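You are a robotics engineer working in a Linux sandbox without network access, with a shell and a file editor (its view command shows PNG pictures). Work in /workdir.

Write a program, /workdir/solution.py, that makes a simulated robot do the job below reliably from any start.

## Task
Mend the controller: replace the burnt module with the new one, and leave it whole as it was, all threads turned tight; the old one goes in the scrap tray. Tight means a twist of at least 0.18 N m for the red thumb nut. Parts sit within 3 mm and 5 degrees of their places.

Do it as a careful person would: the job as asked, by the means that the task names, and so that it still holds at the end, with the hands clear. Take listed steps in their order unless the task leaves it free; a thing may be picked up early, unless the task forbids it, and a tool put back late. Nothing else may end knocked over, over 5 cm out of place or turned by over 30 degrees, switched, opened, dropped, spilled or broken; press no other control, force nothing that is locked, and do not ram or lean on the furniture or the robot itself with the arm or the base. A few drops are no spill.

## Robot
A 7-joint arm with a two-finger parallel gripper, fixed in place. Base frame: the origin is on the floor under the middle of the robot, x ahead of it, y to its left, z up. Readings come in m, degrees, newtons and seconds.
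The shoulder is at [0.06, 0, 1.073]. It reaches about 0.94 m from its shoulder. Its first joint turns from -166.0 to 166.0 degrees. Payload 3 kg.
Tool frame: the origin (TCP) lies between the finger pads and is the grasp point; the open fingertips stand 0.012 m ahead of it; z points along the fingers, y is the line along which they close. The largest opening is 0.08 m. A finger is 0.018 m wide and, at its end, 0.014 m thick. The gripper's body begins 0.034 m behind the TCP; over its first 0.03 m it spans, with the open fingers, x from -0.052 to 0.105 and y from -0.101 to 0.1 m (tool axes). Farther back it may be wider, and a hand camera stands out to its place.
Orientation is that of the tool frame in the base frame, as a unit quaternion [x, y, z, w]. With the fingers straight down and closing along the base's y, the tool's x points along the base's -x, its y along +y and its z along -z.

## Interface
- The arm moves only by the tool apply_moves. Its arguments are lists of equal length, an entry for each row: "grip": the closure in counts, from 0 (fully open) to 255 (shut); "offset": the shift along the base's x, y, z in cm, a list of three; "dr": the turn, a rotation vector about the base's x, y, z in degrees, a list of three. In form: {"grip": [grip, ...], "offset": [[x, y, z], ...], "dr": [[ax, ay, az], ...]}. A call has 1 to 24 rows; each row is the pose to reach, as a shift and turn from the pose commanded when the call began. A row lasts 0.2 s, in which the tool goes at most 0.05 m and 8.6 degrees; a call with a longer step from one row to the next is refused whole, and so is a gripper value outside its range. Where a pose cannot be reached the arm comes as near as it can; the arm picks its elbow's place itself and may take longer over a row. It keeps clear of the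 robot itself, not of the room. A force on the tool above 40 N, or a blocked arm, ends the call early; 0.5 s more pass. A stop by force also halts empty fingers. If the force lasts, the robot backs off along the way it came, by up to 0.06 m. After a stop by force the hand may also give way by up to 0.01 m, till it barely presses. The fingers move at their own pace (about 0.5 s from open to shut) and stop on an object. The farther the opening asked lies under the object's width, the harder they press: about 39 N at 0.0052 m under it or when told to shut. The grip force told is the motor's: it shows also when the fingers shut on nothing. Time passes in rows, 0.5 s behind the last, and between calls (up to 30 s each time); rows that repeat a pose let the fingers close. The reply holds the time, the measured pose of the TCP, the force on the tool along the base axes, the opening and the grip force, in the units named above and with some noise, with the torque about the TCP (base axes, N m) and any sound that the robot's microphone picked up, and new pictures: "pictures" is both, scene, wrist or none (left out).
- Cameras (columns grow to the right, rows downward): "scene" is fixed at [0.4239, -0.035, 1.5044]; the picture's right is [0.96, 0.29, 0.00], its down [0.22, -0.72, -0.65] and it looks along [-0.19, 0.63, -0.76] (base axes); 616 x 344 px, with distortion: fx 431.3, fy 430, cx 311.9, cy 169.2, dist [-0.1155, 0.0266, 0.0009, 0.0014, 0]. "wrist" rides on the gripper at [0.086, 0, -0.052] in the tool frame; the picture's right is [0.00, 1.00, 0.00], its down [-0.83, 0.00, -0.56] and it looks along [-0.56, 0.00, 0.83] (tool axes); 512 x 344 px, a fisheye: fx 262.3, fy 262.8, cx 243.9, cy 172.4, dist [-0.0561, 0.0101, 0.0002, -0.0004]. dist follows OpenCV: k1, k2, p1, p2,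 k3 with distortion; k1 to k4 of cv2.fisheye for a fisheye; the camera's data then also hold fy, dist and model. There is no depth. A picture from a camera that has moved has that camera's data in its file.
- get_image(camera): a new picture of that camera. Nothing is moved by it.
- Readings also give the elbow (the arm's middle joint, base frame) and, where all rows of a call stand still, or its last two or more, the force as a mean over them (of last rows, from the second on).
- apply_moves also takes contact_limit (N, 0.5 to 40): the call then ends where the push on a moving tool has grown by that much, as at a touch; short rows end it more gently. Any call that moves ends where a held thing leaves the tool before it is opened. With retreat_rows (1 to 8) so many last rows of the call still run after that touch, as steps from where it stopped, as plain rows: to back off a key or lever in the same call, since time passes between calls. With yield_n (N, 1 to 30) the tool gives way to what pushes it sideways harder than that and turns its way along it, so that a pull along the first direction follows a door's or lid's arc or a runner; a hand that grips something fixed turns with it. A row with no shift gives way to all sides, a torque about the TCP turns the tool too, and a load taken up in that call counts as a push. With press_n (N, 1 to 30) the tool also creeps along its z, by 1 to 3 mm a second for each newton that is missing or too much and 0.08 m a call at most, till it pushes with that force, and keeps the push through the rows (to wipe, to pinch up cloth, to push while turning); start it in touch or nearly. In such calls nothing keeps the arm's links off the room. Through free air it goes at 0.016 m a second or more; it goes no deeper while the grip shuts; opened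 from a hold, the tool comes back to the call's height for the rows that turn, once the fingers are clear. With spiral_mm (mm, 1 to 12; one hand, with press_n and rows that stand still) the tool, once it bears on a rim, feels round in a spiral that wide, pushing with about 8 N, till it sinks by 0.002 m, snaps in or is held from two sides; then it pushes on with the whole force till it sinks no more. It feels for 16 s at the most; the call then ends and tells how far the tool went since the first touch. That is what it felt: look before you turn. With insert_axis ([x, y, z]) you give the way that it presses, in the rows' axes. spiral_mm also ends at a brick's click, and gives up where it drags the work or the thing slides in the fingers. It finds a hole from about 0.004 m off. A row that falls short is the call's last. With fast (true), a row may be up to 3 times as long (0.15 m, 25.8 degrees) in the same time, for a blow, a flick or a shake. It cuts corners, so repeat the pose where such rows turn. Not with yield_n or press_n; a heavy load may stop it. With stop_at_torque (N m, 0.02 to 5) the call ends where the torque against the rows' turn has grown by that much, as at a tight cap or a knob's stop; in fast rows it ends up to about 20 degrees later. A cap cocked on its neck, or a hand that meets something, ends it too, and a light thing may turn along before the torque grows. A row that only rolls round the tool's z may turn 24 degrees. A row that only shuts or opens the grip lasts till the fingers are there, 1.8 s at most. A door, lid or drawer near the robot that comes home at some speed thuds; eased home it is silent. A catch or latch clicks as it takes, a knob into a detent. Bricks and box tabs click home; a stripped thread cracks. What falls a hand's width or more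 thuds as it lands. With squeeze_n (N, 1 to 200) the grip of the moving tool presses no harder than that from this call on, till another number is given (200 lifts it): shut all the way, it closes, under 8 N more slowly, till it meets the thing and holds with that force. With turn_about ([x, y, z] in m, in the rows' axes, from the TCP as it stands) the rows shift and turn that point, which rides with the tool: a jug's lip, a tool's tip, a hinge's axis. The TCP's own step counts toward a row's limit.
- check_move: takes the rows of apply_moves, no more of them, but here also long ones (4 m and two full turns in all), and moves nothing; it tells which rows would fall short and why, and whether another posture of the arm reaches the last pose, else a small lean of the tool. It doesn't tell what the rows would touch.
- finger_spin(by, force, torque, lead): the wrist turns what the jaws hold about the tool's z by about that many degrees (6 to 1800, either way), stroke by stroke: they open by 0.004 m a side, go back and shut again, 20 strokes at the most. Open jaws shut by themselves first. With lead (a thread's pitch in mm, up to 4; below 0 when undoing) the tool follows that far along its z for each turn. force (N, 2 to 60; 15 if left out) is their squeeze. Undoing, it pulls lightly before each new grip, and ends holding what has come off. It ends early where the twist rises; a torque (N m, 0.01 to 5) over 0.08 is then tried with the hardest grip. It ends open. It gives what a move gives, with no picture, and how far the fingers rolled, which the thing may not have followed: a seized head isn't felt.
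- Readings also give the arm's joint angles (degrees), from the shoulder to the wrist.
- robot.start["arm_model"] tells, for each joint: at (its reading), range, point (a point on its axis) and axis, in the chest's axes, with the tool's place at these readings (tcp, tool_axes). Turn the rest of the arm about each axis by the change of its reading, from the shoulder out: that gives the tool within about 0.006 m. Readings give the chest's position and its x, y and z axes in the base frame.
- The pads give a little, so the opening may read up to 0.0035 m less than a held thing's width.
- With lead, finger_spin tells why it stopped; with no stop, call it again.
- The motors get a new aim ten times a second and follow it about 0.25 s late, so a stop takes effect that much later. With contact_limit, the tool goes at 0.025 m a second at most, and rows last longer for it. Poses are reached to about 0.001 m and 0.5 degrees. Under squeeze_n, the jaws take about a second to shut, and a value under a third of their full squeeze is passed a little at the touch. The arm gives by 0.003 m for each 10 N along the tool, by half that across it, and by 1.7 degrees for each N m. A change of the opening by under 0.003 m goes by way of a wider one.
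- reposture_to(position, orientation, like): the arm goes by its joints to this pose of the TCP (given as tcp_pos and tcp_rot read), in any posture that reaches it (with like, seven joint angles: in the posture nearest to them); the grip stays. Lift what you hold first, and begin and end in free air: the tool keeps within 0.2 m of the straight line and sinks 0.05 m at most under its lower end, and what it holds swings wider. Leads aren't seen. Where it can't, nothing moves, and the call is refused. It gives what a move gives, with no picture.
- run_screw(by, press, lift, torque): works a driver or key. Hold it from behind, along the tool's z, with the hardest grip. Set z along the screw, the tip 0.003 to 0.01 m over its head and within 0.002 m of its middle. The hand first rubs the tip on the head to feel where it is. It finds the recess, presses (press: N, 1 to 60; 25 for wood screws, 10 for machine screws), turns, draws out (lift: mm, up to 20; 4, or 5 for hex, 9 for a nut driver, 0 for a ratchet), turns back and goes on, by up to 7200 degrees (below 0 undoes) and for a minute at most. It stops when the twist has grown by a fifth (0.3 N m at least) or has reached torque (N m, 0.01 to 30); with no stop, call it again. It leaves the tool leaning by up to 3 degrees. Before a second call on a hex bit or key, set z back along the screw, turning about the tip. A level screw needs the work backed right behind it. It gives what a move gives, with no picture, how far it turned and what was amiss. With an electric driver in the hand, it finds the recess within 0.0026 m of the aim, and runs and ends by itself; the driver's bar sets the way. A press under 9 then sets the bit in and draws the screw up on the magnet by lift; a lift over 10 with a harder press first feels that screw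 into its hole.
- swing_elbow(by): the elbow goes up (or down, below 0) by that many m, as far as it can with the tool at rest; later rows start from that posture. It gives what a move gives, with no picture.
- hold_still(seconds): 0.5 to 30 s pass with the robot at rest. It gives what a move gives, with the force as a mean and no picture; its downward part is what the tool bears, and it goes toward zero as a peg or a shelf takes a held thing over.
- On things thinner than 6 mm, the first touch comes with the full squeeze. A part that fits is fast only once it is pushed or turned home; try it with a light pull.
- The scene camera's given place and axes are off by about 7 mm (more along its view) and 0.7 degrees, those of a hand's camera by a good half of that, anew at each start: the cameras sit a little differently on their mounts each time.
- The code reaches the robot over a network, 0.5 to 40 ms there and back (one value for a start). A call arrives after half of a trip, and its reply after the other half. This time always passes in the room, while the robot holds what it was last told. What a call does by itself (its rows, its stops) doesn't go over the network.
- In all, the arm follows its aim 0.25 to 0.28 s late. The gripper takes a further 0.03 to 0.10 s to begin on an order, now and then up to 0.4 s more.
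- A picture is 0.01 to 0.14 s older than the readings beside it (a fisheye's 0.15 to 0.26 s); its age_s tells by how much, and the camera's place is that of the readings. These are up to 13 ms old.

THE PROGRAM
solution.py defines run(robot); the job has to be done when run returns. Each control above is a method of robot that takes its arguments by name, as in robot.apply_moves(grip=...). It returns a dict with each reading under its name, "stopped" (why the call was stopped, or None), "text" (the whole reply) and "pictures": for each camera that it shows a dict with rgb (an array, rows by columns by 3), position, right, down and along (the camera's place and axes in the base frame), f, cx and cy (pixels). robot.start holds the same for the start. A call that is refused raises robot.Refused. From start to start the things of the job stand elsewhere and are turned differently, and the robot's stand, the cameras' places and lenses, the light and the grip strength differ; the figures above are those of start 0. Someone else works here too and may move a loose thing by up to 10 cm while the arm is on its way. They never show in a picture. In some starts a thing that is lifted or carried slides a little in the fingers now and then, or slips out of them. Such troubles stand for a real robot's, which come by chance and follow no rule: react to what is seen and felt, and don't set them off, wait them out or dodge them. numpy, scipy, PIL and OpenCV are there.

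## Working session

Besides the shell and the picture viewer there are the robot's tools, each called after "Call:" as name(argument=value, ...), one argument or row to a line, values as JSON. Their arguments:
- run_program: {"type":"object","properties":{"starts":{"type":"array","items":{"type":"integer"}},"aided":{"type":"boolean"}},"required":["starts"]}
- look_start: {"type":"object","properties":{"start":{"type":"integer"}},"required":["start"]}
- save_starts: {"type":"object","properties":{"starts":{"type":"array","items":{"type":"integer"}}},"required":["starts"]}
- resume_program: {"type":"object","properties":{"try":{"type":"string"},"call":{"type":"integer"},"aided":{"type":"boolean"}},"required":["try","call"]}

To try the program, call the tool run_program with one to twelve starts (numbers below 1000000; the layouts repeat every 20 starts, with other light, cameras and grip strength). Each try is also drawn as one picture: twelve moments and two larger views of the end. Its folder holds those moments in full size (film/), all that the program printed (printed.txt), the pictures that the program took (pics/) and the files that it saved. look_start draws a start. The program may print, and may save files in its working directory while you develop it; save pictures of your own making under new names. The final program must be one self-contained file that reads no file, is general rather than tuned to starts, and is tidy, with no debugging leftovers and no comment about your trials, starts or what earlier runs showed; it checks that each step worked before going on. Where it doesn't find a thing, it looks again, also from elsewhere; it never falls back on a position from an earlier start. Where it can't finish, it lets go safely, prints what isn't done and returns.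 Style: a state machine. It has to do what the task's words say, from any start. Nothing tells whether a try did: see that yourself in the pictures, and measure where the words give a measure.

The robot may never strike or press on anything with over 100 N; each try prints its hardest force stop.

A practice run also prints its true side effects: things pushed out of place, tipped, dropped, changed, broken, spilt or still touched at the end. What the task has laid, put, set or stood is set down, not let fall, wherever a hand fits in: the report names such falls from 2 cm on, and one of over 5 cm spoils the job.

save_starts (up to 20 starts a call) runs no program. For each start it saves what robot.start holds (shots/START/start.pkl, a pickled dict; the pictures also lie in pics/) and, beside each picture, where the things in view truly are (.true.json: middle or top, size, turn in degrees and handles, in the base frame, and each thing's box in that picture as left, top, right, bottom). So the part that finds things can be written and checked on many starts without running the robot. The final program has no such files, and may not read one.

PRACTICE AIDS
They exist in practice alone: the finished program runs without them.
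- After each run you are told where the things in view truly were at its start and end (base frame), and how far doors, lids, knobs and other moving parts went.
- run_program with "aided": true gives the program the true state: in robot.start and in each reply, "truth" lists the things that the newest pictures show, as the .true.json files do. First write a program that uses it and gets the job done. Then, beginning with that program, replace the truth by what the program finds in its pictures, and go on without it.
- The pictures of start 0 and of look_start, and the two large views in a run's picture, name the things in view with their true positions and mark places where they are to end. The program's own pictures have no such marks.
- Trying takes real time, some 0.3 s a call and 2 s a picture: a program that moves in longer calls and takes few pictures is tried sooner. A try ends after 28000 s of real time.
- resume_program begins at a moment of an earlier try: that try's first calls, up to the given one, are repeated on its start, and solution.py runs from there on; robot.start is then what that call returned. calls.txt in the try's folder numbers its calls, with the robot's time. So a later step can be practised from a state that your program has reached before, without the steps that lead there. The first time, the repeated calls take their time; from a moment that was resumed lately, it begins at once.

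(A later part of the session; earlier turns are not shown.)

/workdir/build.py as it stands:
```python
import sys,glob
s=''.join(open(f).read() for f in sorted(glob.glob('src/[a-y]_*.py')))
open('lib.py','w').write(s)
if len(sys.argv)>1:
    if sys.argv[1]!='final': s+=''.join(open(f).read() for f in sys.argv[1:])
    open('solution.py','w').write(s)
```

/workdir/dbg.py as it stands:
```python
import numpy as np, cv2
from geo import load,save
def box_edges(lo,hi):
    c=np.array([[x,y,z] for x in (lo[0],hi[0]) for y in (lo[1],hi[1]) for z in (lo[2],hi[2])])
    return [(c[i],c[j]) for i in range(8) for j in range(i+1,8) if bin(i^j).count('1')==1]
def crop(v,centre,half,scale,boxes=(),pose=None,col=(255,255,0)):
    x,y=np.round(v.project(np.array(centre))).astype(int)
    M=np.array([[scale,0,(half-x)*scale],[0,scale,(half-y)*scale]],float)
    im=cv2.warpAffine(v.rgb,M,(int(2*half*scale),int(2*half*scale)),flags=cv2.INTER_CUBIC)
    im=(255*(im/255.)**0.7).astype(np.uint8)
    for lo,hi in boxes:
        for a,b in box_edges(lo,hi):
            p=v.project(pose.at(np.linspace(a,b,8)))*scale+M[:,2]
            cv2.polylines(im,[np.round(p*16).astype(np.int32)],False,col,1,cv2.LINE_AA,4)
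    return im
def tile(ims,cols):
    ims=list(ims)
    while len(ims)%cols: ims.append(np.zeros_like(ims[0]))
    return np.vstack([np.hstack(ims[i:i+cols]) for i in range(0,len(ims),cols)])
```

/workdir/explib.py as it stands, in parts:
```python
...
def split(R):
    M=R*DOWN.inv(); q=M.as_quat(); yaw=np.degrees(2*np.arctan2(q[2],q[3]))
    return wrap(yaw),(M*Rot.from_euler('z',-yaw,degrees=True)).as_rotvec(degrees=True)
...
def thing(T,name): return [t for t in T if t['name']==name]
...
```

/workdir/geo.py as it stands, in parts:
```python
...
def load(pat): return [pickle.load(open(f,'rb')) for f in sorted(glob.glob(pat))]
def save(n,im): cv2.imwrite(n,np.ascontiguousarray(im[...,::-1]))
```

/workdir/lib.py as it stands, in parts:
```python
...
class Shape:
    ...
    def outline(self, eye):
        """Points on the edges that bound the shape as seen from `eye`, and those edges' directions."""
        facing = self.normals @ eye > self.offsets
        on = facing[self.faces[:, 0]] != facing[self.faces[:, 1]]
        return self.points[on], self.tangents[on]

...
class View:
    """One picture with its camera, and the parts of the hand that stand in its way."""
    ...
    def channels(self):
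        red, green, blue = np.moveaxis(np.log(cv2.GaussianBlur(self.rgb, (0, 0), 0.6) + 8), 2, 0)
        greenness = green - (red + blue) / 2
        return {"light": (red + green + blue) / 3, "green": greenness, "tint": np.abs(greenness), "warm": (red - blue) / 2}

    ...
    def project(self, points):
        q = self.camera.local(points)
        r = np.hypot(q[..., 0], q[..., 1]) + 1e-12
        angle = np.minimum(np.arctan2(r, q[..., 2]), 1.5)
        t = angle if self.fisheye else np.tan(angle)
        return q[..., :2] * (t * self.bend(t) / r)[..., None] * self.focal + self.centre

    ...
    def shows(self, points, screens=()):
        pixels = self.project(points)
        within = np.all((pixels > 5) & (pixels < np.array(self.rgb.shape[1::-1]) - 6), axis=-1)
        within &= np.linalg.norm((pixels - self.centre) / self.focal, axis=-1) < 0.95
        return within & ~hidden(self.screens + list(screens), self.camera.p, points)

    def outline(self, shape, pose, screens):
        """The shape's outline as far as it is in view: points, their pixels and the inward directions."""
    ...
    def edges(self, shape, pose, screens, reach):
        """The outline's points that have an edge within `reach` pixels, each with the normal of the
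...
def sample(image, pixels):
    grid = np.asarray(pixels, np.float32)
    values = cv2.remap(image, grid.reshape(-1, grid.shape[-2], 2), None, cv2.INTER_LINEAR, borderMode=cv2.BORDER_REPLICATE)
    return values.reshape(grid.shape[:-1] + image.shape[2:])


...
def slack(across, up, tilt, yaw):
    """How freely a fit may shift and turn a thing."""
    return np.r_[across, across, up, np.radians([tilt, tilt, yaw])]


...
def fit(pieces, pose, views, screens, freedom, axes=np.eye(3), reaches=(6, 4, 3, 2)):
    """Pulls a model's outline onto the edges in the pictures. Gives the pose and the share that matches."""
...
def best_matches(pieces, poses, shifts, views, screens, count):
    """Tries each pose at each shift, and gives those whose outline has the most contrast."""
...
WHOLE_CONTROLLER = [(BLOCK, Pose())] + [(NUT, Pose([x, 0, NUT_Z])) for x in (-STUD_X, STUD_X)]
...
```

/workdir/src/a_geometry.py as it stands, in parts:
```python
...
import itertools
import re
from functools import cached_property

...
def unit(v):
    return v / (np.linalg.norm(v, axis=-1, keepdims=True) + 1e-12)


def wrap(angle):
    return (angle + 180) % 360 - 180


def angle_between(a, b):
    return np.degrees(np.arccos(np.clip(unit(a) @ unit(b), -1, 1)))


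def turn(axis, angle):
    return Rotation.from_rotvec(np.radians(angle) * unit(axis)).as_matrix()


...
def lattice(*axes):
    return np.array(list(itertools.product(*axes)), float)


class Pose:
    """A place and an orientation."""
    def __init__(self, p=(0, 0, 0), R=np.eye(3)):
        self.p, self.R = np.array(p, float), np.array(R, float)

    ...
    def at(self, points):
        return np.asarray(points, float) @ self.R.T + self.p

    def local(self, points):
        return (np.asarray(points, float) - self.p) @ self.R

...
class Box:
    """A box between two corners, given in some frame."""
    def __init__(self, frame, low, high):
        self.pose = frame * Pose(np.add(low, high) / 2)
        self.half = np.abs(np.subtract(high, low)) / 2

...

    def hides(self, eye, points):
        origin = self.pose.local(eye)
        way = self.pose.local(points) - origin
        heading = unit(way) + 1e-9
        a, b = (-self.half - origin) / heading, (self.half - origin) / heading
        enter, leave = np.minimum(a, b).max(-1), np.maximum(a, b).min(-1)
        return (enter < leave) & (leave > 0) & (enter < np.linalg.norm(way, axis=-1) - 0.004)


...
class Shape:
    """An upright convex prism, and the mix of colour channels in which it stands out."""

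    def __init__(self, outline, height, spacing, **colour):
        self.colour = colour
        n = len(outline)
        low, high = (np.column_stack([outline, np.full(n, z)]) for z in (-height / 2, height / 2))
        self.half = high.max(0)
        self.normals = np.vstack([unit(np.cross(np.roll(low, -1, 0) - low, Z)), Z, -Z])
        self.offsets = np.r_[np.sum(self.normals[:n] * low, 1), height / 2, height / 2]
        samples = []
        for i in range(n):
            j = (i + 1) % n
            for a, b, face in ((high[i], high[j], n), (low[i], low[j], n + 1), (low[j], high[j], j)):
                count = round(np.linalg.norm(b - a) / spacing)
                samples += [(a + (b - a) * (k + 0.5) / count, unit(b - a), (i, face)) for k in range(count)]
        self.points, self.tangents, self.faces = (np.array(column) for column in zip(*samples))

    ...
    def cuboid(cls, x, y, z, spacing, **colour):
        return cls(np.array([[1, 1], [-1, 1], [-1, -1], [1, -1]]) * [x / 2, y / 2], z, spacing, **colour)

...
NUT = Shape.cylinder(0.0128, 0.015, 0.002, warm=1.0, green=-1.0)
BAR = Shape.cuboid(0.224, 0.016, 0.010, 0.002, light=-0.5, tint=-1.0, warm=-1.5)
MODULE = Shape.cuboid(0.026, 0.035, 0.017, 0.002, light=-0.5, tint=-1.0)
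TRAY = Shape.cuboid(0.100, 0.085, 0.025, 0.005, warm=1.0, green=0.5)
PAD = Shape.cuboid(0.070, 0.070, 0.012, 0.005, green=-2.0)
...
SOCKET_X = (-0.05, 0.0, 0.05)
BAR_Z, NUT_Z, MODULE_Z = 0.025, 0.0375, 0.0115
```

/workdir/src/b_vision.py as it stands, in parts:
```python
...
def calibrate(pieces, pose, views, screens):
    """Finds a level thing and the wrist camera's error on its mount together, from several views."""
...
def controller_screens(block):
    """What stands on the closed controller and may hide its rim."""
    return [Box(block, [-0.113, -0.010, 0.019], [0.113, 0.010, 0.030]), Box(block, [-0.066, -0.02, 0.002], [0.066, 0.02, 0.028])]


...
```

View /workdir/v/m.png

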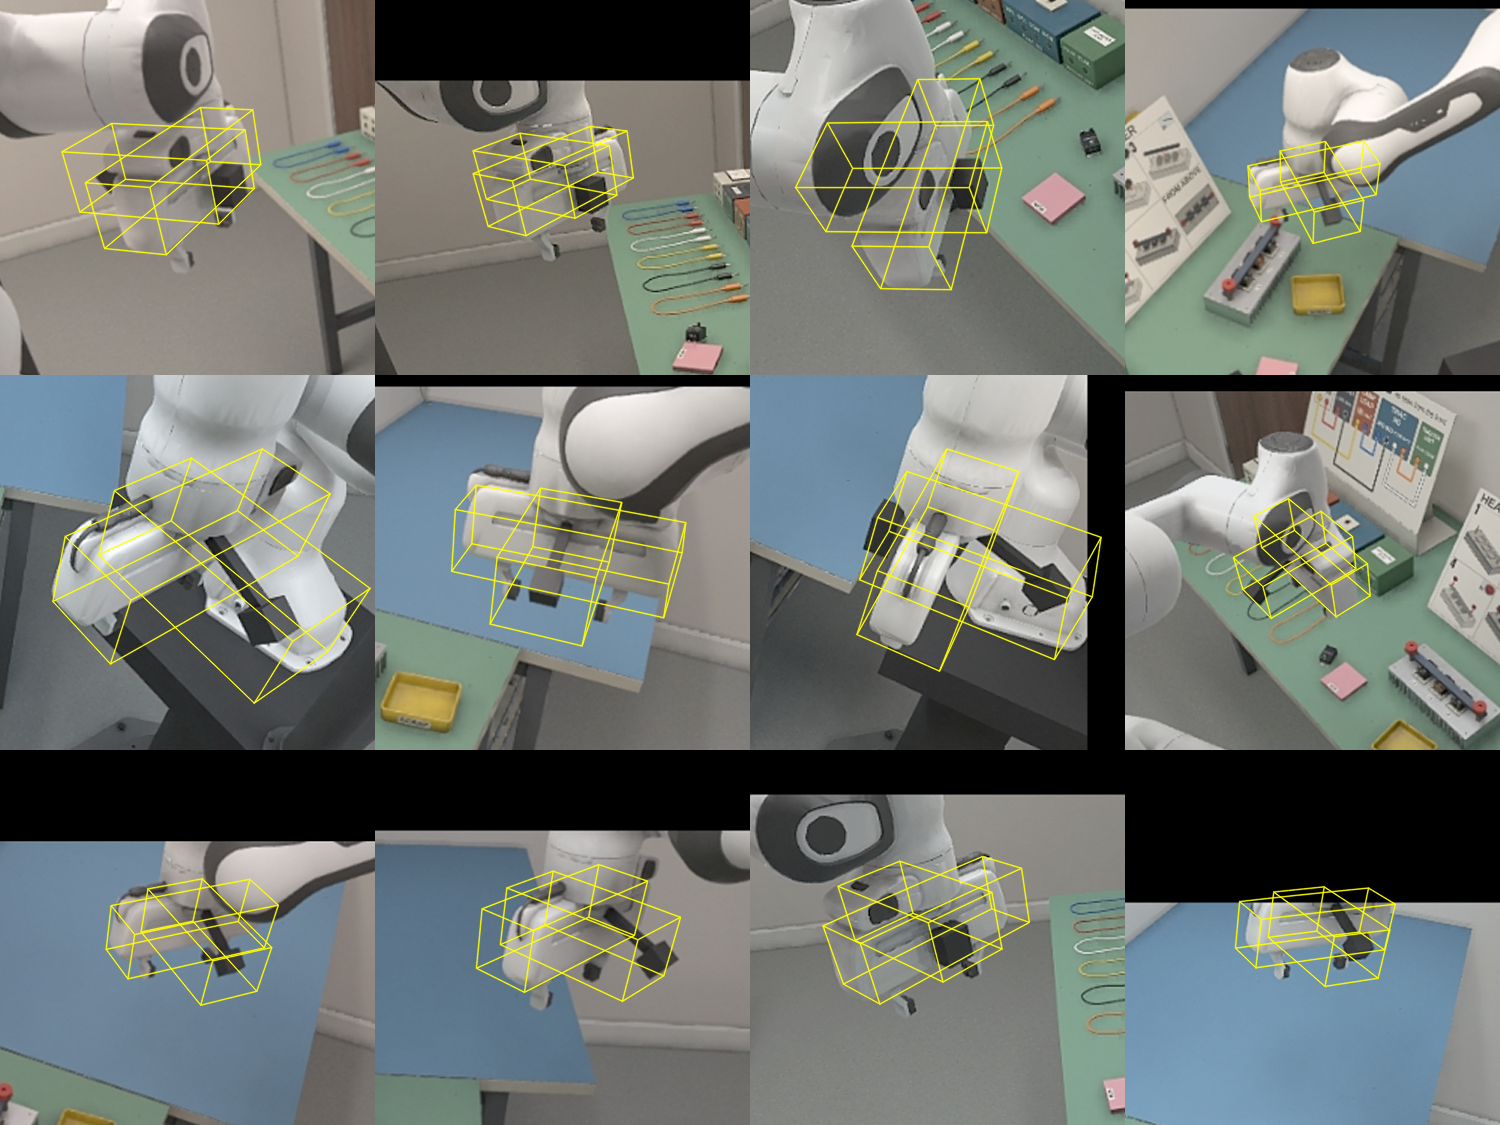

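```bash
cd /workdir && python - <<'E'
s=open('src/a_geometry.py').read()
s=s.replace("MODULE = Shape.cuboid(0.026, 0.035, 0.017,","MODULE = Shape.cuboid(0.0253, 0.035, 0.0165,").replace("0.025, 0.0375, 0.0115","0.025, 0.0375, 0.0119")
s=s.replace('''    def hides(self, eye, points):''','''    def skin(self, spacing):
        """Points all over the surface."""
        points = lattice(*(np.linspace(-h, h, 2 + int(2 * h / spacing)) for h in self.half))
        return self.pose.at(points[np.any(np.isclose(np.abs(points), self.half), axis=1)])

    def hides(self, eye, points):''')
s=s.replace("import re\n","").replace("from functools import cached_property","from functools import cached_property, lru_cache")
open('src/a_geometry.py','w').write(s)
E
cat > src/c_search.py <<'E'


CELL = 0.004
MAP_X, MAP_Y = np.arange(-0.42, 0.42, CELL), np.arange(-0.34, 0.30, CELL)
MAP_SIZE = (len(MAP_X), len(MAP_Y))


def overhead_map(views, images, screens, frame, level):
    """The pictures laid over each other on a level plane, each less its median; and where that is known."""
    grid = frame.at(lattice(MAP_X, MAP_Y, [level]))
    total, weight = np.zeros(MAP_SIZE, np.float32), np.zeros(MAP_SIZE, np.float32)
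    for view, image in zip(views, images):
        seen = view.shows(grid, screens).reshape(MAP_SIZE)
        if seen.any():
            values = sample(image, view.project(grid).reshape(MAP_SIZE + (2,)))
            total += seen * (values - np.median(values[seen]))
            weight += seen
    return total / np.maximum(weight, 1), (weight > 0).astype(np.float32)


def likely_poses(shape, views, screens, frame, level, count):
    """Where on a level a patch of the shape's colour and size stands out on all sides: (contrast, pose)."""
    values, known = overhead_map(views, [view.image(shape) for view in views], screens, frame, level)
    a, b = shape.half[:2]
    span = CELL * np.arange(-int(np.hypot(a, b) / CELL) - 5, int(np.hypot(a, b) / CELL) + 6)
    yaws = np.arange(0, 180, np.clip(np.degrees(b / a), 4, 15))

    def mean(mask, least):
        kernel = (mask / mask.sum()).astype(np.float32)
        share = cv2.filter2D(known, -1, kernel, borderType=cv2.BORDER_CONSTANT)
        total = cv2.filter2D(values, -1, kernel, borderType=cv2.BORDER_CONSTANT)
        return np.where(share > least, total / np.maximum(share, least), np.nan)

    responses = []
    for yaw in yaws:
        x, y = np.moveaxis((lattice(span, span, [0]) @ turn(Z, yaw))[:, :2].reshape(len(span), len(span), 2), 2, 0)
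        inner = mean((np.abs(x) < a) & (np.abs(y) < b), 0.5)
        sides = [(np.abs(x) < a) & (np.abs(y - s * (b + 0.011)) < 0.005) for s in (-1, 1)]
        sides += [(np.abs(y) < b) & (np.abs(x - s * (a + 0.011)) < 0.005) for s in (-1, 1)]
        contrasts = np.sort(np.nan_to_num([inner - mean(side, 0.3) for side in sides], nan=9), axis=0)
        contrasts = np.where(contrasts > 8, contrasts[0], contrasts)
        responses.append(np.where(contrasts[0] > 8, 0, 0.5 * contrasts[0] + 0.5 * contrasts.mean(0)))
    best, which = np.max(responses, axis=0), np.argmax(responses, axis=0)
    peaks = np.argwhere((best == ndimage.maximum_filter(best, 9)) & (best > 0.08))
    found = [(best[i, j], frame * Pose([MAP_X[i], MAP_Y[j], level], turn(Z, yaws[which[i, j]]))) for i, j in peaks]
    return sorted(found, key=lambda entry: -entry[0])[:count]


def recognise(thing, guess, views, screens):
    """The thing's pose near a guess, trying each way that it can lie; and the share that matches."""
    pieces = [(thing.shape, Pose())]
    best = fit(pieces, guess, views, screens, thing.freedom)
    if best[1] < 0.8:
        span = np.arange(-0.015, 0.016, 0.003)
        shifts = lattice(span, span, np.arange(-0.012, 0.013, 0.006) if thing.portable else [0])
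        poses = [guess] + [Pose(guess.p, turn(Z, guess.yaw + yaw) @ lie) for lie, yaws in thing.lies for yaw in yaws]
        for pose in best_matches(pieces, poses, shifts, views, screens, 6):
            found = fit(pieces, pose, views, screens, thing.freedom)
            if found[1] > best[1] + 0.03:
                best = found
    return best


def surface_warmth(pose, views, screens):
    """How brown a module's body looks."""
    spots = lattice([-0.008, 0, 0.008], [-0.0175, 0.0175], [-0.003, 0, 0.004])
    normals = np.sign(spots * Y) @ pose.R.T
    values = []
    for view in views:
        points = pose.at(spots)
        seen = view.shows(points, screens) & (np.sum(unit(view.camera.p - points) * normals, 1) > 0.25)
        values += list(sample(view.channels["warm"] - view.channels["green"], view.project(points))[0 + np.flatnonzero(seen)])
    return np.mean(values) if values else 0.0


def tab_evidence(pose, views, screens):
    """Above zero if the module's single tab is at its +y end and the pair at its -y end.

    The tabs are mirrors. From outside a tab shows the bench and is lighter than the black top behind
    it; from inside it shows that top and is darker than what lies behind it.
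    """
    evidence = 0.0
    for view, end in itertools.product(views, (-1, 1)):
        spots = lattice([-0.007, 0, 0.007], [end * 0.0135], [0.0125, 0.014])
        points = pose.at(np.vstack([spots + dx * X for dx in (-0.001, 0, 0.001)]))
        toward = unit(pose.local(view.camera.p) - spots.mean(0))
        if abs(toward[1]) > max(0.35, 1.3 * abs(toward[0])) and view.shows(points, screens).all():
            left, middle, right = sample(view.channels["light"], view.project(points)).reshape(3, 3, 2).mean((0, 2))
            lighter = np.median([middle - left, middle - right, 0])
            from_outside = toward[1] * end > 0
            evidence += end * np.clip(lighter, -0.5, 0.5) * (0.5 if from_outside else -1.0)
    return evidence
E
python build.py; cat > t4.py <<'E'
from lib import *
from geo import load,save
import pickle,time
from types import SimpleNamespace as NS
np.set_printoptions(precision=2,suppress=True,linewidth=220)
C=pickle.load(open('cal.pkl','rb'))
def tool(P): return Pose(P['tcp_pos'],Rotation.from_quat(P['tcp_rot']).as_matrix())
def fingers(T,gap):
    out=[]
    for s in(-1,1):
        h=gap/2
        out+=[Box(T,[-.010,s*h,-.012],[.010,s*(h+.016),.013]),Box(T,[-.012,s*(h+.004),-.024],[.012,s*(h+.028),-.008]),Box(T,[-.014,s*(h+.010),-.036],[.014,s*(h+.044),-.020])]
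    return out+[Box(T,[-.032,-.101,-.1],[.032,.101,-.034])]
I=np.eye(3)
things={'new module':NS(shape=MODULE,portable=True,freedom=slack(.005,.005,10,10),lies=[(I,range(0,180,15)),(turn(Y,90),range(0,180,15)),(turn(X,90),range(0,180,15))]),
'scrap tray':NS(shape=TRAY,portable=False,freedom=slack(.01,.0005,.3,10),lies=[(I,range(0,180,10))]),
'pink foam pad':NS(shape=PAD,portable=False,freedom=slack(.01,.0005,.3,10),lies=[(I,range(0,90,10))])}
for s in C:
    Ps=load(f'runs/005_start{s}/x0[0-7]*.pkl'); Vs=[View(P,Pose(*C[s][2:]),fingers(tool(P),P['gap'])) for P in Ps]
    blk=Pose(*C[s][:2]); scr=[Box(blk,[-.117,-.052,-.045],[.117,.052,0.001]),Box(blk,[-.113,-.014,0.018],[.113,.014,.046]),Box(blk,[-.065,-.02,0.0],[.065,.02,.028])]
    print('start',s,'warmth',np.array([surface_warmth(blk*Pose([x,0,MODULE_Z]),Vs[:5],[Box(blk,[-.113,-.009,0.02],[.113,.009,.03])]) for x in SOCKET_X]))
    for name,th in things.items():
        tr=[t for P in Ps for t in P['truth'] if t['name']==name and 'centre' in t][0]; t0=time.time()
        L=likely_poses(th.shape,Vs[:1],scr,blk,-.045+max(th.shape.half[2],.012 if th.portable else 0),4); t1=time.time()
        R=[recognise(th,p,Vs[:5],scr) for c,p in L]
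        k=int(np.argmax([r[1] for r in R])); p=R[k][0]
        out=''
        if th.portable:
            p,sh=recognise(th,p,Vs[5:],scr); f=1 if abs(wrap(p.yaw-tr['yaw']))<90 else -1
            out='near %.2f tilt %.0f/%d tabs '%(sh,angle_between(p.R[:,2],Z),tr['tilt'])+str(np.array([f*tab_evidence(p,[v],scr) for v in Vs]))
        print('   ',name[:5],np.array([c for c,_ in L]),np.array([r[1] for r in R]),(p.p-tr['centre'])*1e3,'%.1f'%((p.yaw-tr['yaw']+45)%90-45),'%.1f %.1fs'%(t1-t0,time.time()-t1),out)
E
python t4.py
```

```text
start 0 warmth [-0.05  0.17 -0.04]
    new m [0.48 0.47 0.3  0.27] [0.94 0.54 0.34 0.35] [ 0.56  0.12 -2.95] -0.8 0.3 1.1s near 0.93 tilt 1/0 tabs [0.   0.   0.   0.75 0.   0.   0.   0.59]
    scrap [0.61 0.1  0.1 ] [0.48 0.16 0.36] [ 0.3  -2.27 -2.31] -0.8 0.3 0.7s 
    pink  [0.78 0.27 0.13 0.12] [0.82 0.34 0.15 0.45] [-1.3   1.23 -1.54] 0.1 0.3 0.5s 
start 1 warmth [0.04 0.27 0.05]
    new m [0.52 0.42 0.27 0.25] [0.92 0.51 0.37 0.33] [ 0.1   0.09 -2.43] 0.7 0.3 1.1s near 0.94 tilt 0/0 tabs [-0.   -0.   -0.   -0.   -0.    0.73 -0.    0.72]
    scrap [0.66 0.09 0.09] [0.43 0.29 0.39] [ 2.56 -1.31 -1.43] 0.7 0.3 0.7s 
    pink  [0.78 0.26 0.26 0.25] [0.75 0.23 0.28 0.38] [-0.98  0.11 -1.  ] 0.4 0.3 0.6s 
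start 2 warmth [0.01 0.25 0.02]
    new m [0.45 0.29 0.27 0.23] [0.94 0.52 0.37 0.64] [-0.31 -0.56 -3.08] 0.4 0.3 1.0s near 0.93 tilt 0/0 tabs [ 0.34 -0.   -0.   -0.   -0.    0.5  -0.   -0.  ]
    scrap [0.62 0.1  0.1 ] [0.52 0.18 0.3 ] [ 2.09 -3.75 -1.57] 0.4 0.3 0.7s 
    pink  [0.78 0.33 0.21 0.18] [0.74 0.21 0.42 0.31] [-1.91 -0.53 -1.42] 0.5 0.3 0.6s 
start 3 warmth [0.05 0.26 0.04]
    new m [0.55 0.34 0.3  0.26] [0.9  0.54 0.5  0.52] [ 0.01 -0.97 -2.17] -0.1 0.2 1.2s near 0.79 tilt 15/18 tabs [0.75 0.   0.5  0.   0.   0.5  0.75 0.  ]
    scrap [0.77 0.1  0.09] [0.43 0.3  0.3 ] [-0.95 -4.39  0.44] -0.4 0.3 0.7s 
    pink  [0.65 0.41 0.24 0.16] [0.7  0.38 0.37 0.32] [-2.35  1.2   0.1 ] -1.3 0.3 0.6s 
start 4 warmth [-0.06  0.18 -0.05]
    new m [0.37 0.28 0.28 0.26] [0.52 0.88 0.39 0.41] [ 0.19  0.21 -0.46] 0.0 0.2 1.4s near 0.82 tilt 0/0 tabs [0.   0.   0.   0.   0.   0.49 0.   0.  ]
    scrap [0.64 0.1  0.09] [0.41 0.22 0.37] [ 2.5  -0.2   1.21] 0.6 0.3 0.6s 
    pink  [0.68 0.27 0.19 0.15] [0.7  0.36 0.37 0.34] [-1.79  0.31  1.34] 0.3 0.3 0.6s 
start 6 warmth [-0.02  0.18 -0.02]
    new m [0.55 0.45 0.28 0.23] [0.91 0.51 0.4  0.36] [ 0.7  -0.14 -2.34] 0.4 0.2 1.3s near 0.95 tilt 1/0 tabs [-0.   -0.   -0.   -0.   -0.    0.53 -0.    0.66]
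    scrap [0.58 0.09 0.09] [0.52 0.32 0.38] [-2.85 -2.73 -0.13] 0.3 0.3 0.6s 
    pink  [0.71 0.28 0.25 0.15] [0.86 0.36 0.37 0.2 ] [-1.82  0.22 -0.39] 0.6 0.2 0.4s 
start 7 warmth [-0.02  0.19 -0.02]
    new m [0.46 0.38 0.28 0.24] [0.55 0.93 0.38 0.38] [ 0.37  0.16 -2.96] 0.4 0.2 1.0s near 0.90 tilt 0/0 tabs [-0.   -0.    0.58  0.75 -0.   -0.    0.75  0.75]
    scrap [0.63 0.09 0.08] [0.59 0.35 0.35] [-0.65 -1.17 -2.76] 0.1 0.3 0.6s 
    pink  [0.65 0.3  0.26 0.15] [0.68 0.34 0.46 0.43] [-0.71  1.85 -0.72] 0.7 0.3 0.6s 
start 8 warmth [0.1  0.27 0.08]
    new m [0.45 0.25 0.24 0.23] [0.45 0.37 0.37 0.24] [291.92 -41.42 -22.55] -17.5 0.2 1.6s near 0.53 tilt 17/0 tabs [-0.    0.02 -0.   -0.   -0.    0.14 -0.   -0.  ]
    scrap [0.64 0.09 0.09] [0.42 0.28 0.28] [ 0.07 -2.52 -2.8 ] 0.2 0.3 0.6s 
    pink  [0.78 0.26 0.24 0.2 ] [0.79 0.38 0.34 0.24] [-2.05 -0.91 -1.07] 0.4 0.3 0.7s 
start 9 warmth [0.03 0.24 0.03]
    new m [0.49 0.46 0.28 0.25] [0.95 0.49 0.33 0.33] [-0.96 -0.3  -2.77] -0.5 0.3 1.1s near 0.90 tilt 1/0 tabs [-0.   -0.    0.62  0.75 -0.   -0.   -0.    0.71]
    scrap [0.61 0.09 0.09] [0.44 0.31 0.31] [-2.79 -2.82 -1.61] 0.0 0.3 0.7s 
    pink  [0.76 0.33 0.31 0.26] [0.83 0.05 0.26 0.39] [-1.88  1.18 -1.09] 0.2 0.3 0.5s 
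start 12 warmth [-0.    0.18 -0.01]
    new m [0.44 0.36 0.28 0.25] [0.55 0.89 0.31 0.29] [-0.14 -0.33 -2.07] -0.4 0.3 1.1s near 0.94 tilt 1/0 tabs [ 0.67  0.05  0.63 -0.    0.62  0.25  0.66 -0.  ]
    scrap [0.53 0.09 0.09] [0.42 0.18 0.39] [ 0.44 -1.78 -0.52] -0.1 0.3 0.7s 
    pink  [0.77 0.27 0.24 0.23] [0.76 0.5  0.36 0.16] [-1.76  1.2  -0.41] 0.5 0.3 0.6s 
start 16 warmth [0.05 0.26 0.05]
    new m [0.42 0.4  0.24 0.24] [0.91 0.51 0.41 0.39] [ 1.51 -0.1  -0.51] -0.0 0.3 1.4s near 0.85 tilt 3/0 tabs [-0.   -0.   -0.   -0.   -0.   -0.    0.25 -0.  ]
    scrap [0.55 0.09 0.09] [0.41 0.4  0.4 ] [ 2.22 -0.31  0.55] 0.3 0.3 0.7s 
    pink  [0.79 0.26 0.23 0.21] [0.76 0.42 0.35 0.32] [-0.6  -1.16  1.87] 0.8 0.3 0.7s 
start 17 warmth [-0.02  0.21 -0.02]
    new m [0.53 0.31 0.26 0.22] [0.95 0.53 0.45 0.48] [-0.1   0.24 -1.98] 0.7 0.3 1.1s near 0.91 tilt 0/0 tabs [-0.   -0.   -0.    0.75 -0.   -0.    0.67 -0.  ]
    scrap [0.6 0.1 0.1] [0.49 0.27 0.39] [-2.58 -2.21 -0.04] -0.2 0.3 0.7s 
    pink  [0.79 0.34 0.25 0.21] [0.8  0.39 0.34 0.2 ] [-0.63  0.88 -0.48] 0.4 0.3 0.5s 
```

```bash
cd /workdir && cat > tlib.py <<'E'
from lib import *
from geo import load,save
from dbg import tile
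import pickle,time
from types import SimpleNamespace as NS
np.set_printoptions(precision=2,suppress=True,linewidth=220)
def tool(P): return Pose(P['tcp_pos'],Rotation.from_quat(P['tcp_rot']).as_matrix())
def fingers(T,gap):
    out=[]
    for s in(-1,1):
        h=gap/2
        out+=[Box(T,[-.010,s*h,-.012],[.010,s*(h+.016),.013]),Box(T,[-.012,s*(h+.004),-.024],[.012,s*(h+.028),-.008]),Box(T,[-.014,s*(h+.010),-.036],[.014,s*(h+.044),-.020])]
    return out+[Box(T,[-.032,-.101,-.1],[.032,.101,-.034])]
def draw(v,shape,pose,scr=(),half=70,scale=3,centre=None):
    x,y=np.round(v.project(pose.p if centre is None else centre)).astype(int)
    M=np.array([[scale,0,(half-x)*scale],[0,scale,(half-y)*scale]],float)
    im=cv2.warpAffine(v.rgb,M,(int(2*half*scale),int(2*half*scale)),flags=cv2.INTER_CUBIC)
    im=(255*(np.clip(im,0,255)/255.)**0.7).astype(np.uint8)
    pts,px,_=v.outline(shape,pose,scr); e,pl,_=v.edges(shape,pose,scr,2)
    s=e-v.camera.p; ok=e[np.abs(np.sum(pl*unit(s),1))*v.focal[0]<1] if len(e) else e
    for p in px: cv2.circle(im,tuple(np.round(p*scale+M[:,2]).astype(int)),1,(255,0,255),-1)
    for p in v.project(ok): cv2.circle(im,tuple(np.round(p*scale+M[:,2]).astype(int)),1,(0,255,255),-1)
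    return im
def rounded(x,y,r,n=4):
    pts=[]
    for k,(sx,sy) in enumerate([(1,1),(-1,1),(-1,-1),(1,-1)]):
        for a in np.radians(90*k+np.linspace(0,90,n)): pts.append([sx*(x/2-r)+r*np.cos(a),sy*(y/2-r)+r*np.sin(a)])
    return np.array(pts)
E
cat > t5.py <<'E'
from tlib import *
C=pickle.load(open('cal.pkl','rb')); D={}
for s in list(C)[:8]:
    Ps=load(f'runs/005_start{s}/x0[0-4]*.pkl'); Vs=[View(P,Pose(*C[s][2:]),fingers(tool(P),P['gap'])) for P in Ps]
    blk=Pose(*C[s][:2]); scr=[Box(blk,[-.117,-.052,-.045],[.117,.052,0.001]),Box(blk,[-.113,-.014,0.018],[.113,.014,.046])]
    D[s]=(Ps,Vs,blk,scr)
def test(name,sh,dz=0,ims=None):
    E=[]
    for s,(Ps,Vs,blk,scr) in D.items():
        tr=[t for P in Ps for t in P['truth'] if t['name']==name and 'centre' in t][0]
        p0=Pose(np.r_[tr['centre'][:2],blk.p[2]-.045+sh.half[2]+dz],turn(Z,tr['yaw']))
        p,q=fit([(sh,Pose())],p0,Vs,scr,slack(.01,.0001,.01,10)); E.append(np.r_[p0.local(p.p)[:2]*1e3,q])
        if ims is not None and s<2: ims+=[draw(v,sh,p,scr,80,2.3) for v in Vs[:4]]
    return np.mean(E,0),np.std(E,0)
for x,y,z,r in [(.1,.085,.025,.002),(.1,.085,.025,.008),(.096,.081,.025,.008),(.094,.079,.025,.008),(.096,.081,.024,.008),(.098,.083,.024,.008),(.096,.081,.022,.008),(.096,.081,.024,.004)]:
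    print('tray',x,y,z,r,*test('scrap tray',Shape(rounded(x,y,r),z,.005,warm=1,green=.5)))
for x,y,z in [(.07,.07,.012),(.068,.068,.012),(.07,.07,.011),(.07,.07,.010),(.069,.069,.011)]:
    print('pad',x,y,z,*test('pink foam pad',Shape.cuboid(x,y,z,.005,green=-2)))
ims=[]; test('scrap tray',Shape(rounded(.096,.081,.008),.024,.005,warm=1,green=.5),0,ims); test('pink foam pad',PAD,0,ims); save('v/m.png',tile(ims,4))
E
python t5.py
```

```text
tray 0.1 0.085 0.025 0.002 [0.73 0.29 0.45] [2.37 2.   0.06]
tray 0.1 0.085 0.025 0.008 [ 0.69 -0.13  0.46] [2.24 1.5  0.06]
tray 0.096 0.081 0.025 0.008 [0.15 0.01 0.74] [0.61 0.65 0.06]
tray 0.094 0.079 0.025 0.008 [0.03 0.08 0.79] [0.34 0.6  0.05]
tray 0.096 0.081 0.024 0.008 [ 0.12 -0.06  0.76] [0.69 0.46 0.05]
tray 0.098 0.083 0.024 0.008 [0.23 0.08 0.59] [1.31 0.79 0.06]
tray 0.096 0.081 0.022 0.008 [0.2  0.18 0.67] [1.04 0.59 0.07]
tray 0.096 0.081 0.024 0.004 [ 0.11 -0.07  0.77] [0.68 0.46 0.06]
pad 0.07 0.07 0.012 [-1.43 -0.62  0.75] [0.49 0.84 0.06]
pad 0.068 0.068 0.012 [-1.37 -0.42  0.81] [0.68 0.93 0.08]
pad 0.07 0.07 0.011 [-1.95 -0.57  0.75] [0.78 0.89 0.06]
pad 0.07 0.07 0.01 [-2.24 -0.6   0.74] [0.74 1.02 0.06]
pad 0.069 0.069 0.011 [-1.76 -0.46  0.79] [0.71 0.93 0.08]
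```

View /workdir/v/m.png

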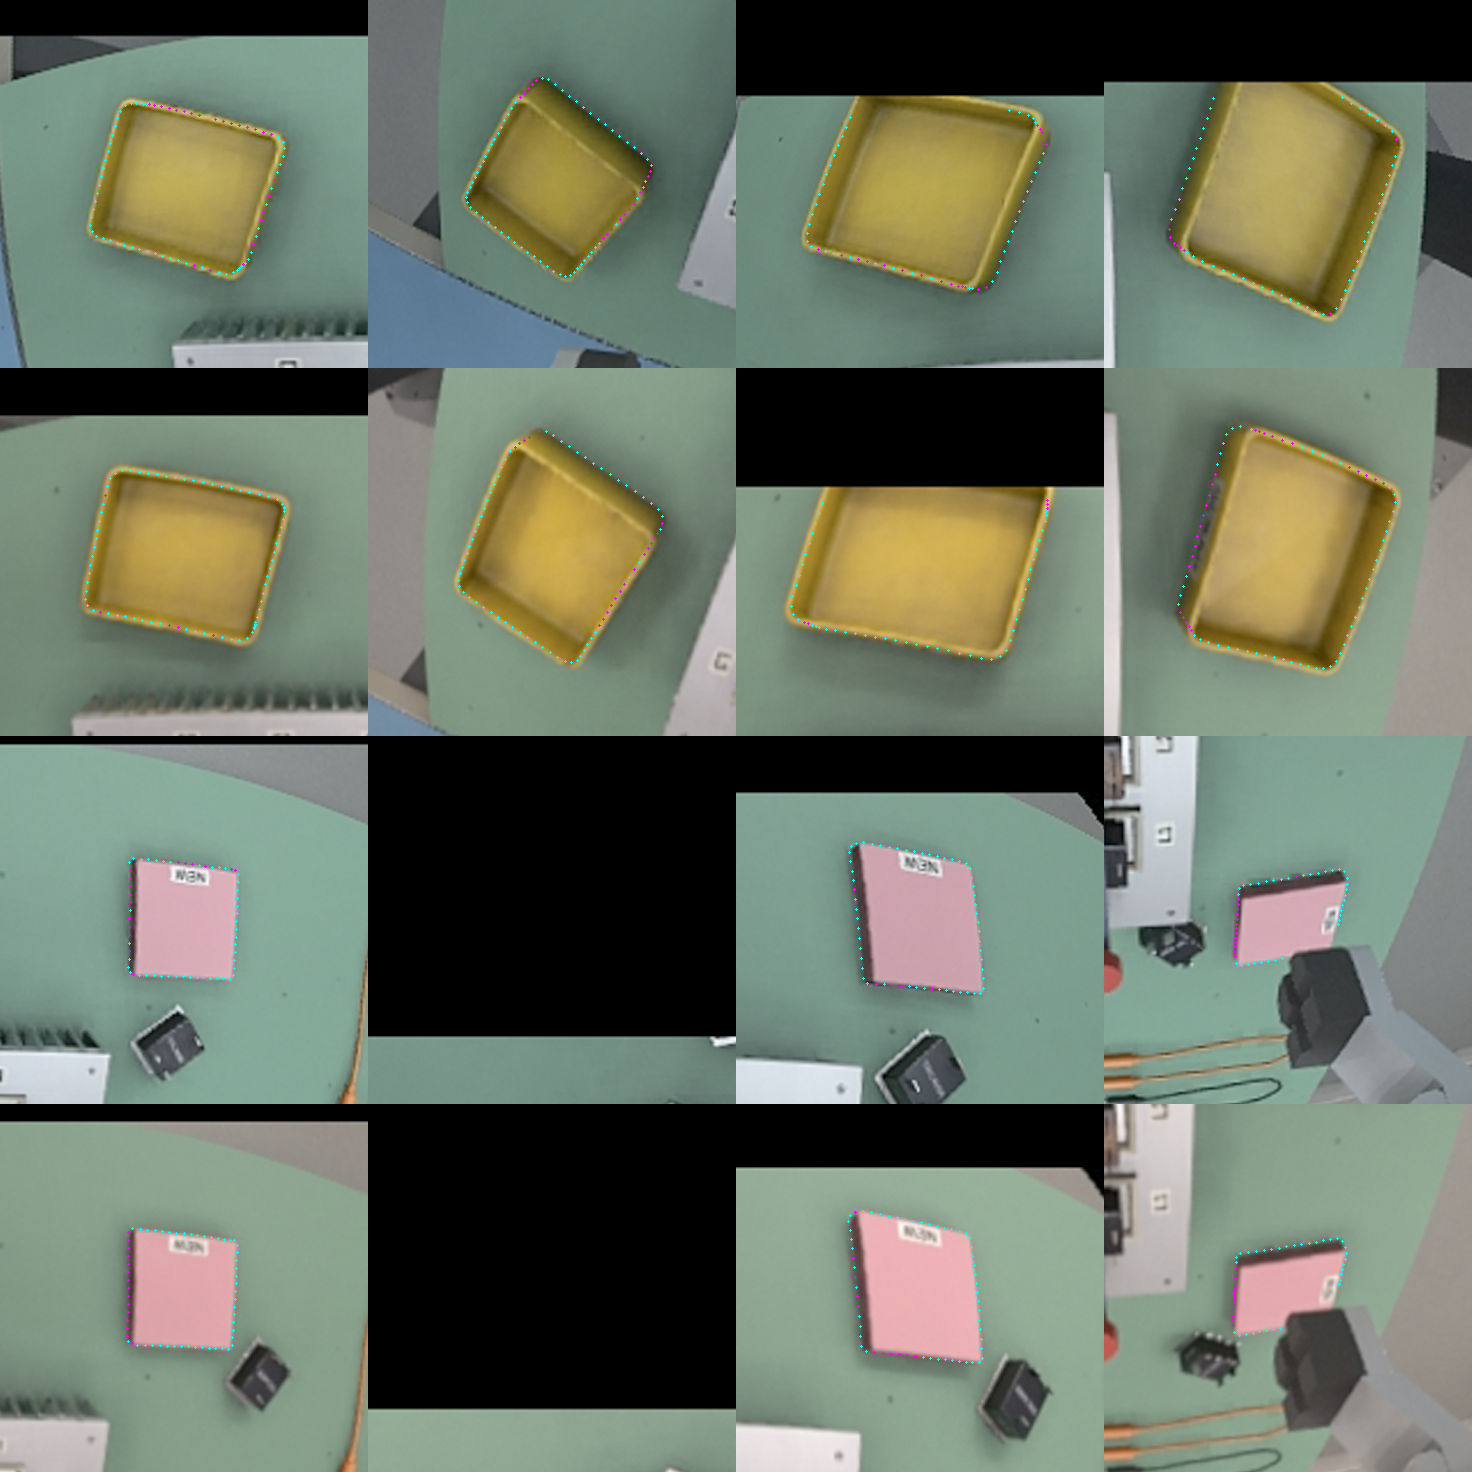

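```bash
cd /workdir && python - <<'E'
s=open('src/a_geometry.py').read()
s=s.replace('''    """An upright convex prism, and the mix''','''    """An upright convex prism, perhaps narrower at its foot, and the mix''')
s=s.replace("def __init__(self, outline, height, spacing, **colour):","def __init__(self, outline, height, spacing, foot=1.0, **colour):")
s=s.replace("low, high = (np.column_stack([outline, np.full(n, z)]) for z in (-height / 2, height / 2))","""low = np.column_stack([foot * outline, np.full(n, -height / 2)])
        high = np.column_stack([outline, np.full(n, height / 2)])""")
s=s.replace("np.roll(low, -1, 0) - low, Z)), Z, -Z])","np.roll(low, -1, 0) - low, high - low)), Z, -Z])")
open('src/a_geometry.py','w').write(s)
E
python build.py; sed -i '/^for x,y,z,r in/,$d' t5.py; cat >> t5.py <<'E'
for x,y,z,f in [(.1,.085,.025,.92),(.1,.085,.025,.88),(.1,.085,.024,.9),(.099,.084,.024,.92),(.098,.083,.024,.94),(.098,.083,.025,.92),(.097,.082,.025,.94),(.096,.081,.025,.96)]:
    print('tray',x,y,z,f,*test('scrap tray',Shape.cuboid(x,y,z,.005,foot=f,warm=1,green=.5)))
E
python t5.py; cat > t6.py <<'E'
from tlib import *
import glob
Ps=load('runs/004_start5/x0[0-3]*.pkl'); Vs=[View(P) for P in Ps]
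p=Pose([.3577,.598,.785],turn(Z,-45)); blk,M,sh=calibrate(WHOLE_CONTROLLER,p,Vs,controller_screens(p)); print(blk.p*1e3,blk.yaw,M.p*1e3,sh)
ims=[]
names={'nut':('red thumb nut',NUT,0),'bar':('clamp bar',BAR,0),'old':('burnt module',MODULE,-.0021),'new':('new module',MODULE,-.0021)}
for f in sorted(glob.glob('runs/006_start5/x*.pkl')+glob.glob('runs/007_start5/x*.pkl')):
    P=pickle.load(open(f,'rb')); key=f.split('_')[2]
    if key not in names or P['gap']>.0256 or 'above' in f or '_at' in f or 'left' in f: continue
    name,shape,dz=names[key]; T=tool(P); v=View(P,M,fingers(T,P['gap']))
    tr=[t for t in P['truth'] if t['name']==name]
    if not tr: continue
    tr=min(tr,key=lambda t:np.linalg.norm(t['centre']-T.p))
    p0=Pose(np.array(tr['centre'])+[0,0,dz],turn(Z,tr['yaw']))
    p,q=fit([(shape,Pose())],p0,[v],[],np.r_[.003,.001,.003,np.radians([.5,4,.5])],T.R)
    print(f[5:8],f[16:-4],'%.2f'%q,'hold',T.local(p.p)*1e3,'err',(p.p-p0.p)@T.R*1e3,np.degrees(Rotation.from_matrix(p.R@p0.R.T).as_rotvec()@T.R))
    if 'over' in f or 'up' in f or 'carry' in f: ims.append(draw(v,shape,p,(),75 if key!='bar' else 175,2.5 if key!='bar' else 375/350,None if key!='bar' else v.camera.at([0,0,1])))
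save('v/m.png',tile([cv2.resize(i,(375,375)) for i in ims],4))
E
python t6.py
```

```text
tray 0.1 0.085 0.025 0.92 [ 0.12 -0.16  0.54] [1.18 1.42 0.08]
tray 0.1 0.085 0.025 0.88 [0.09 0.01 0.53] [1.92 2.16 0.11]
tray 0.1 0.085 0.024 0.9 [0.07 0.12 0.57] [1.31 1.57 0.09]
tray 0.099 0.084 0.024 0.92 [-0.05 -0.03  0.66] [0.95 1.33 0.09]
tray 0.098 0.083 0.024 0.94 [-0.07 -0.    0.73] [1.   1.29 0.08]
tray 0.098 0.083 0.025 0.92 [-0.16 -0.    0.75] [1.25 1.64 0.07]
tray 0.097 0.082 0.025 0.94 [-0.14 -0.    0.72] [1.19 1.43 0.07]
tray 0.096 0.081 0.025 0.96 [-0.08  0.06  0.68] [0.72 1.02 0.08]
[356.37 598.36 785.69] -45.30515860193564 [0.27 1.17 6.38] 0.8619662363455809
006 x02_bar_held 0.34 hold [-25.73  -0.11   2.92] err [ 0.36  0.13 -2.28] [0.   0.01 0.38]
006 x03_bar_up 0.64 hold [-26.05   0.1    3.26] err [ 0.47  0.01 -1.49] [0.   0.28 0.38]
006 x04_bar_over 0.87 hold [-25.55  -0.13   3.19] err [ 0.54 -0.23 -1.68] [-0.    0.17  0.35]
006 x05_bar_down 0.85 hold [-25.61   0.07   3.18] err [ 0.41  0.48 -2.12] [0.01 0.14 0.42]
006 x09_old_held 0.33 hold [2.32 1.21 7.47] err [ 2.01  1.42 -2.54] [-0.09 -5.28  0.01]
006 x10_old_up 0.59 hold [3.28 1.04 7.54] err [ 3.39  0.54 -2.66] [-0.26 -7.12  0.17]
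006 x11_old_carry 0.56 hold [3.72 1.39 7.14] err [ 3.62  1.38 -2.66] [-0.19 -6.69  0.18]
006 x12_old_over 0.56 hold [3.47 1.12 7.  ] err [ 3.92  0.82 -2.6 ] [-0.13 -6.89  0.14]
006 x13_old_down 0.51 hold [3.51 0.92 7.26] err [ 3.68  0.77 -2.64] [-0.08 -7.35  0.1 ]
006 x18_new_held 0.60 hold [1.73 0.61 6.18] err [ 1.46  0.97 -1.72] [-0.15 -8.64  0.13]
006 x19_new_up 0.58 hold [1.64 0.58 6.29] err [ 1.58  1.23 -1.91] [-0.12 -7.99  0.03]
006 x20_new_carry 0.46 hold [2.69 0.04 3.75] err [ 2.45 -0.47 -3.94] [ 0.13 -2.46 -0.23]
006 x21_new_over 0.49 hold [ 0.86 -0.66  6.35] err [ 0.9  -0.18 -1.95] [ 0.02 -1.62 -0.07]
006 x22_new_down 0.49 hold [ 1.41 -0.51  4.69] err [ 1.53  0.03 -3.31] [-0.03 -4.57 -0.03]
007 x01_bar_held 0.84 hold [-25.72   0.29   4.3 ] err [ 0.37  0.66 -2.  ] [0.01 0.14 0.31]
007 x02_bar_over 0.62 hold [-25.6    0.05   4.42] err [ 0.35  0.14 -2.12] [0.01 0.97 0.44]
007 x03_bar_down 0.49 hold [-25.39  -0.21   1.64] err [ 0.55  0.22 -4.5 ] [-0.01 -0.66  0.59]
007 x04_bar_spiral 0.40 hold [-25.11  -0.27   1.08] err [ 0.53 -0.2  -5.06] [-0.01 -1.63  0.81]
007 x06_nut_held 0.42 hold [3.76 1.47 5.65] err [ 2.34  1.26 -3.25] [ 0.03 -4.47  0.01]
007 x07_nut_over 0.46 hold [-0.57  1.48  7.48] err [-1.73  0.98 -1.22] [-0.    0.01  0.01]
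007 x08_nut_down 0.53 hold [-2.89  1.16  8.11] err [-3.7   1.01 -0.99] [-0.06  2.39 -0.  ]
007 x09_nut_spiral 0.47 hold [2.11 0.99 5.88] err [ 0.57  1.1  -3.13] [-0.04 -1.96 -0.  ]
007 x14_nut_held 0.34 hold [1.72 1.89 6.06] err [ 1.53  1.97 -2.94] [ 0.05 -4.64  0.  ]
007 x15_nut_over 0.56 hold [-1.66  1.28  7.  ] err [-1.69  1.76 -1.3 ] [-0.   -0.53  0.  ]
007 x16_nut_down 0.56 hold [-3.68  1.23  7.72] err [-2.99  1.14 -0.98] [-0.02  0.82  0.  ]
007 x17_nut_spiral 0.56 hold [-3.97  1.24  7.73] err [-3.71  1.51 -1.17] [-0.01  1.27  0.  ]
```

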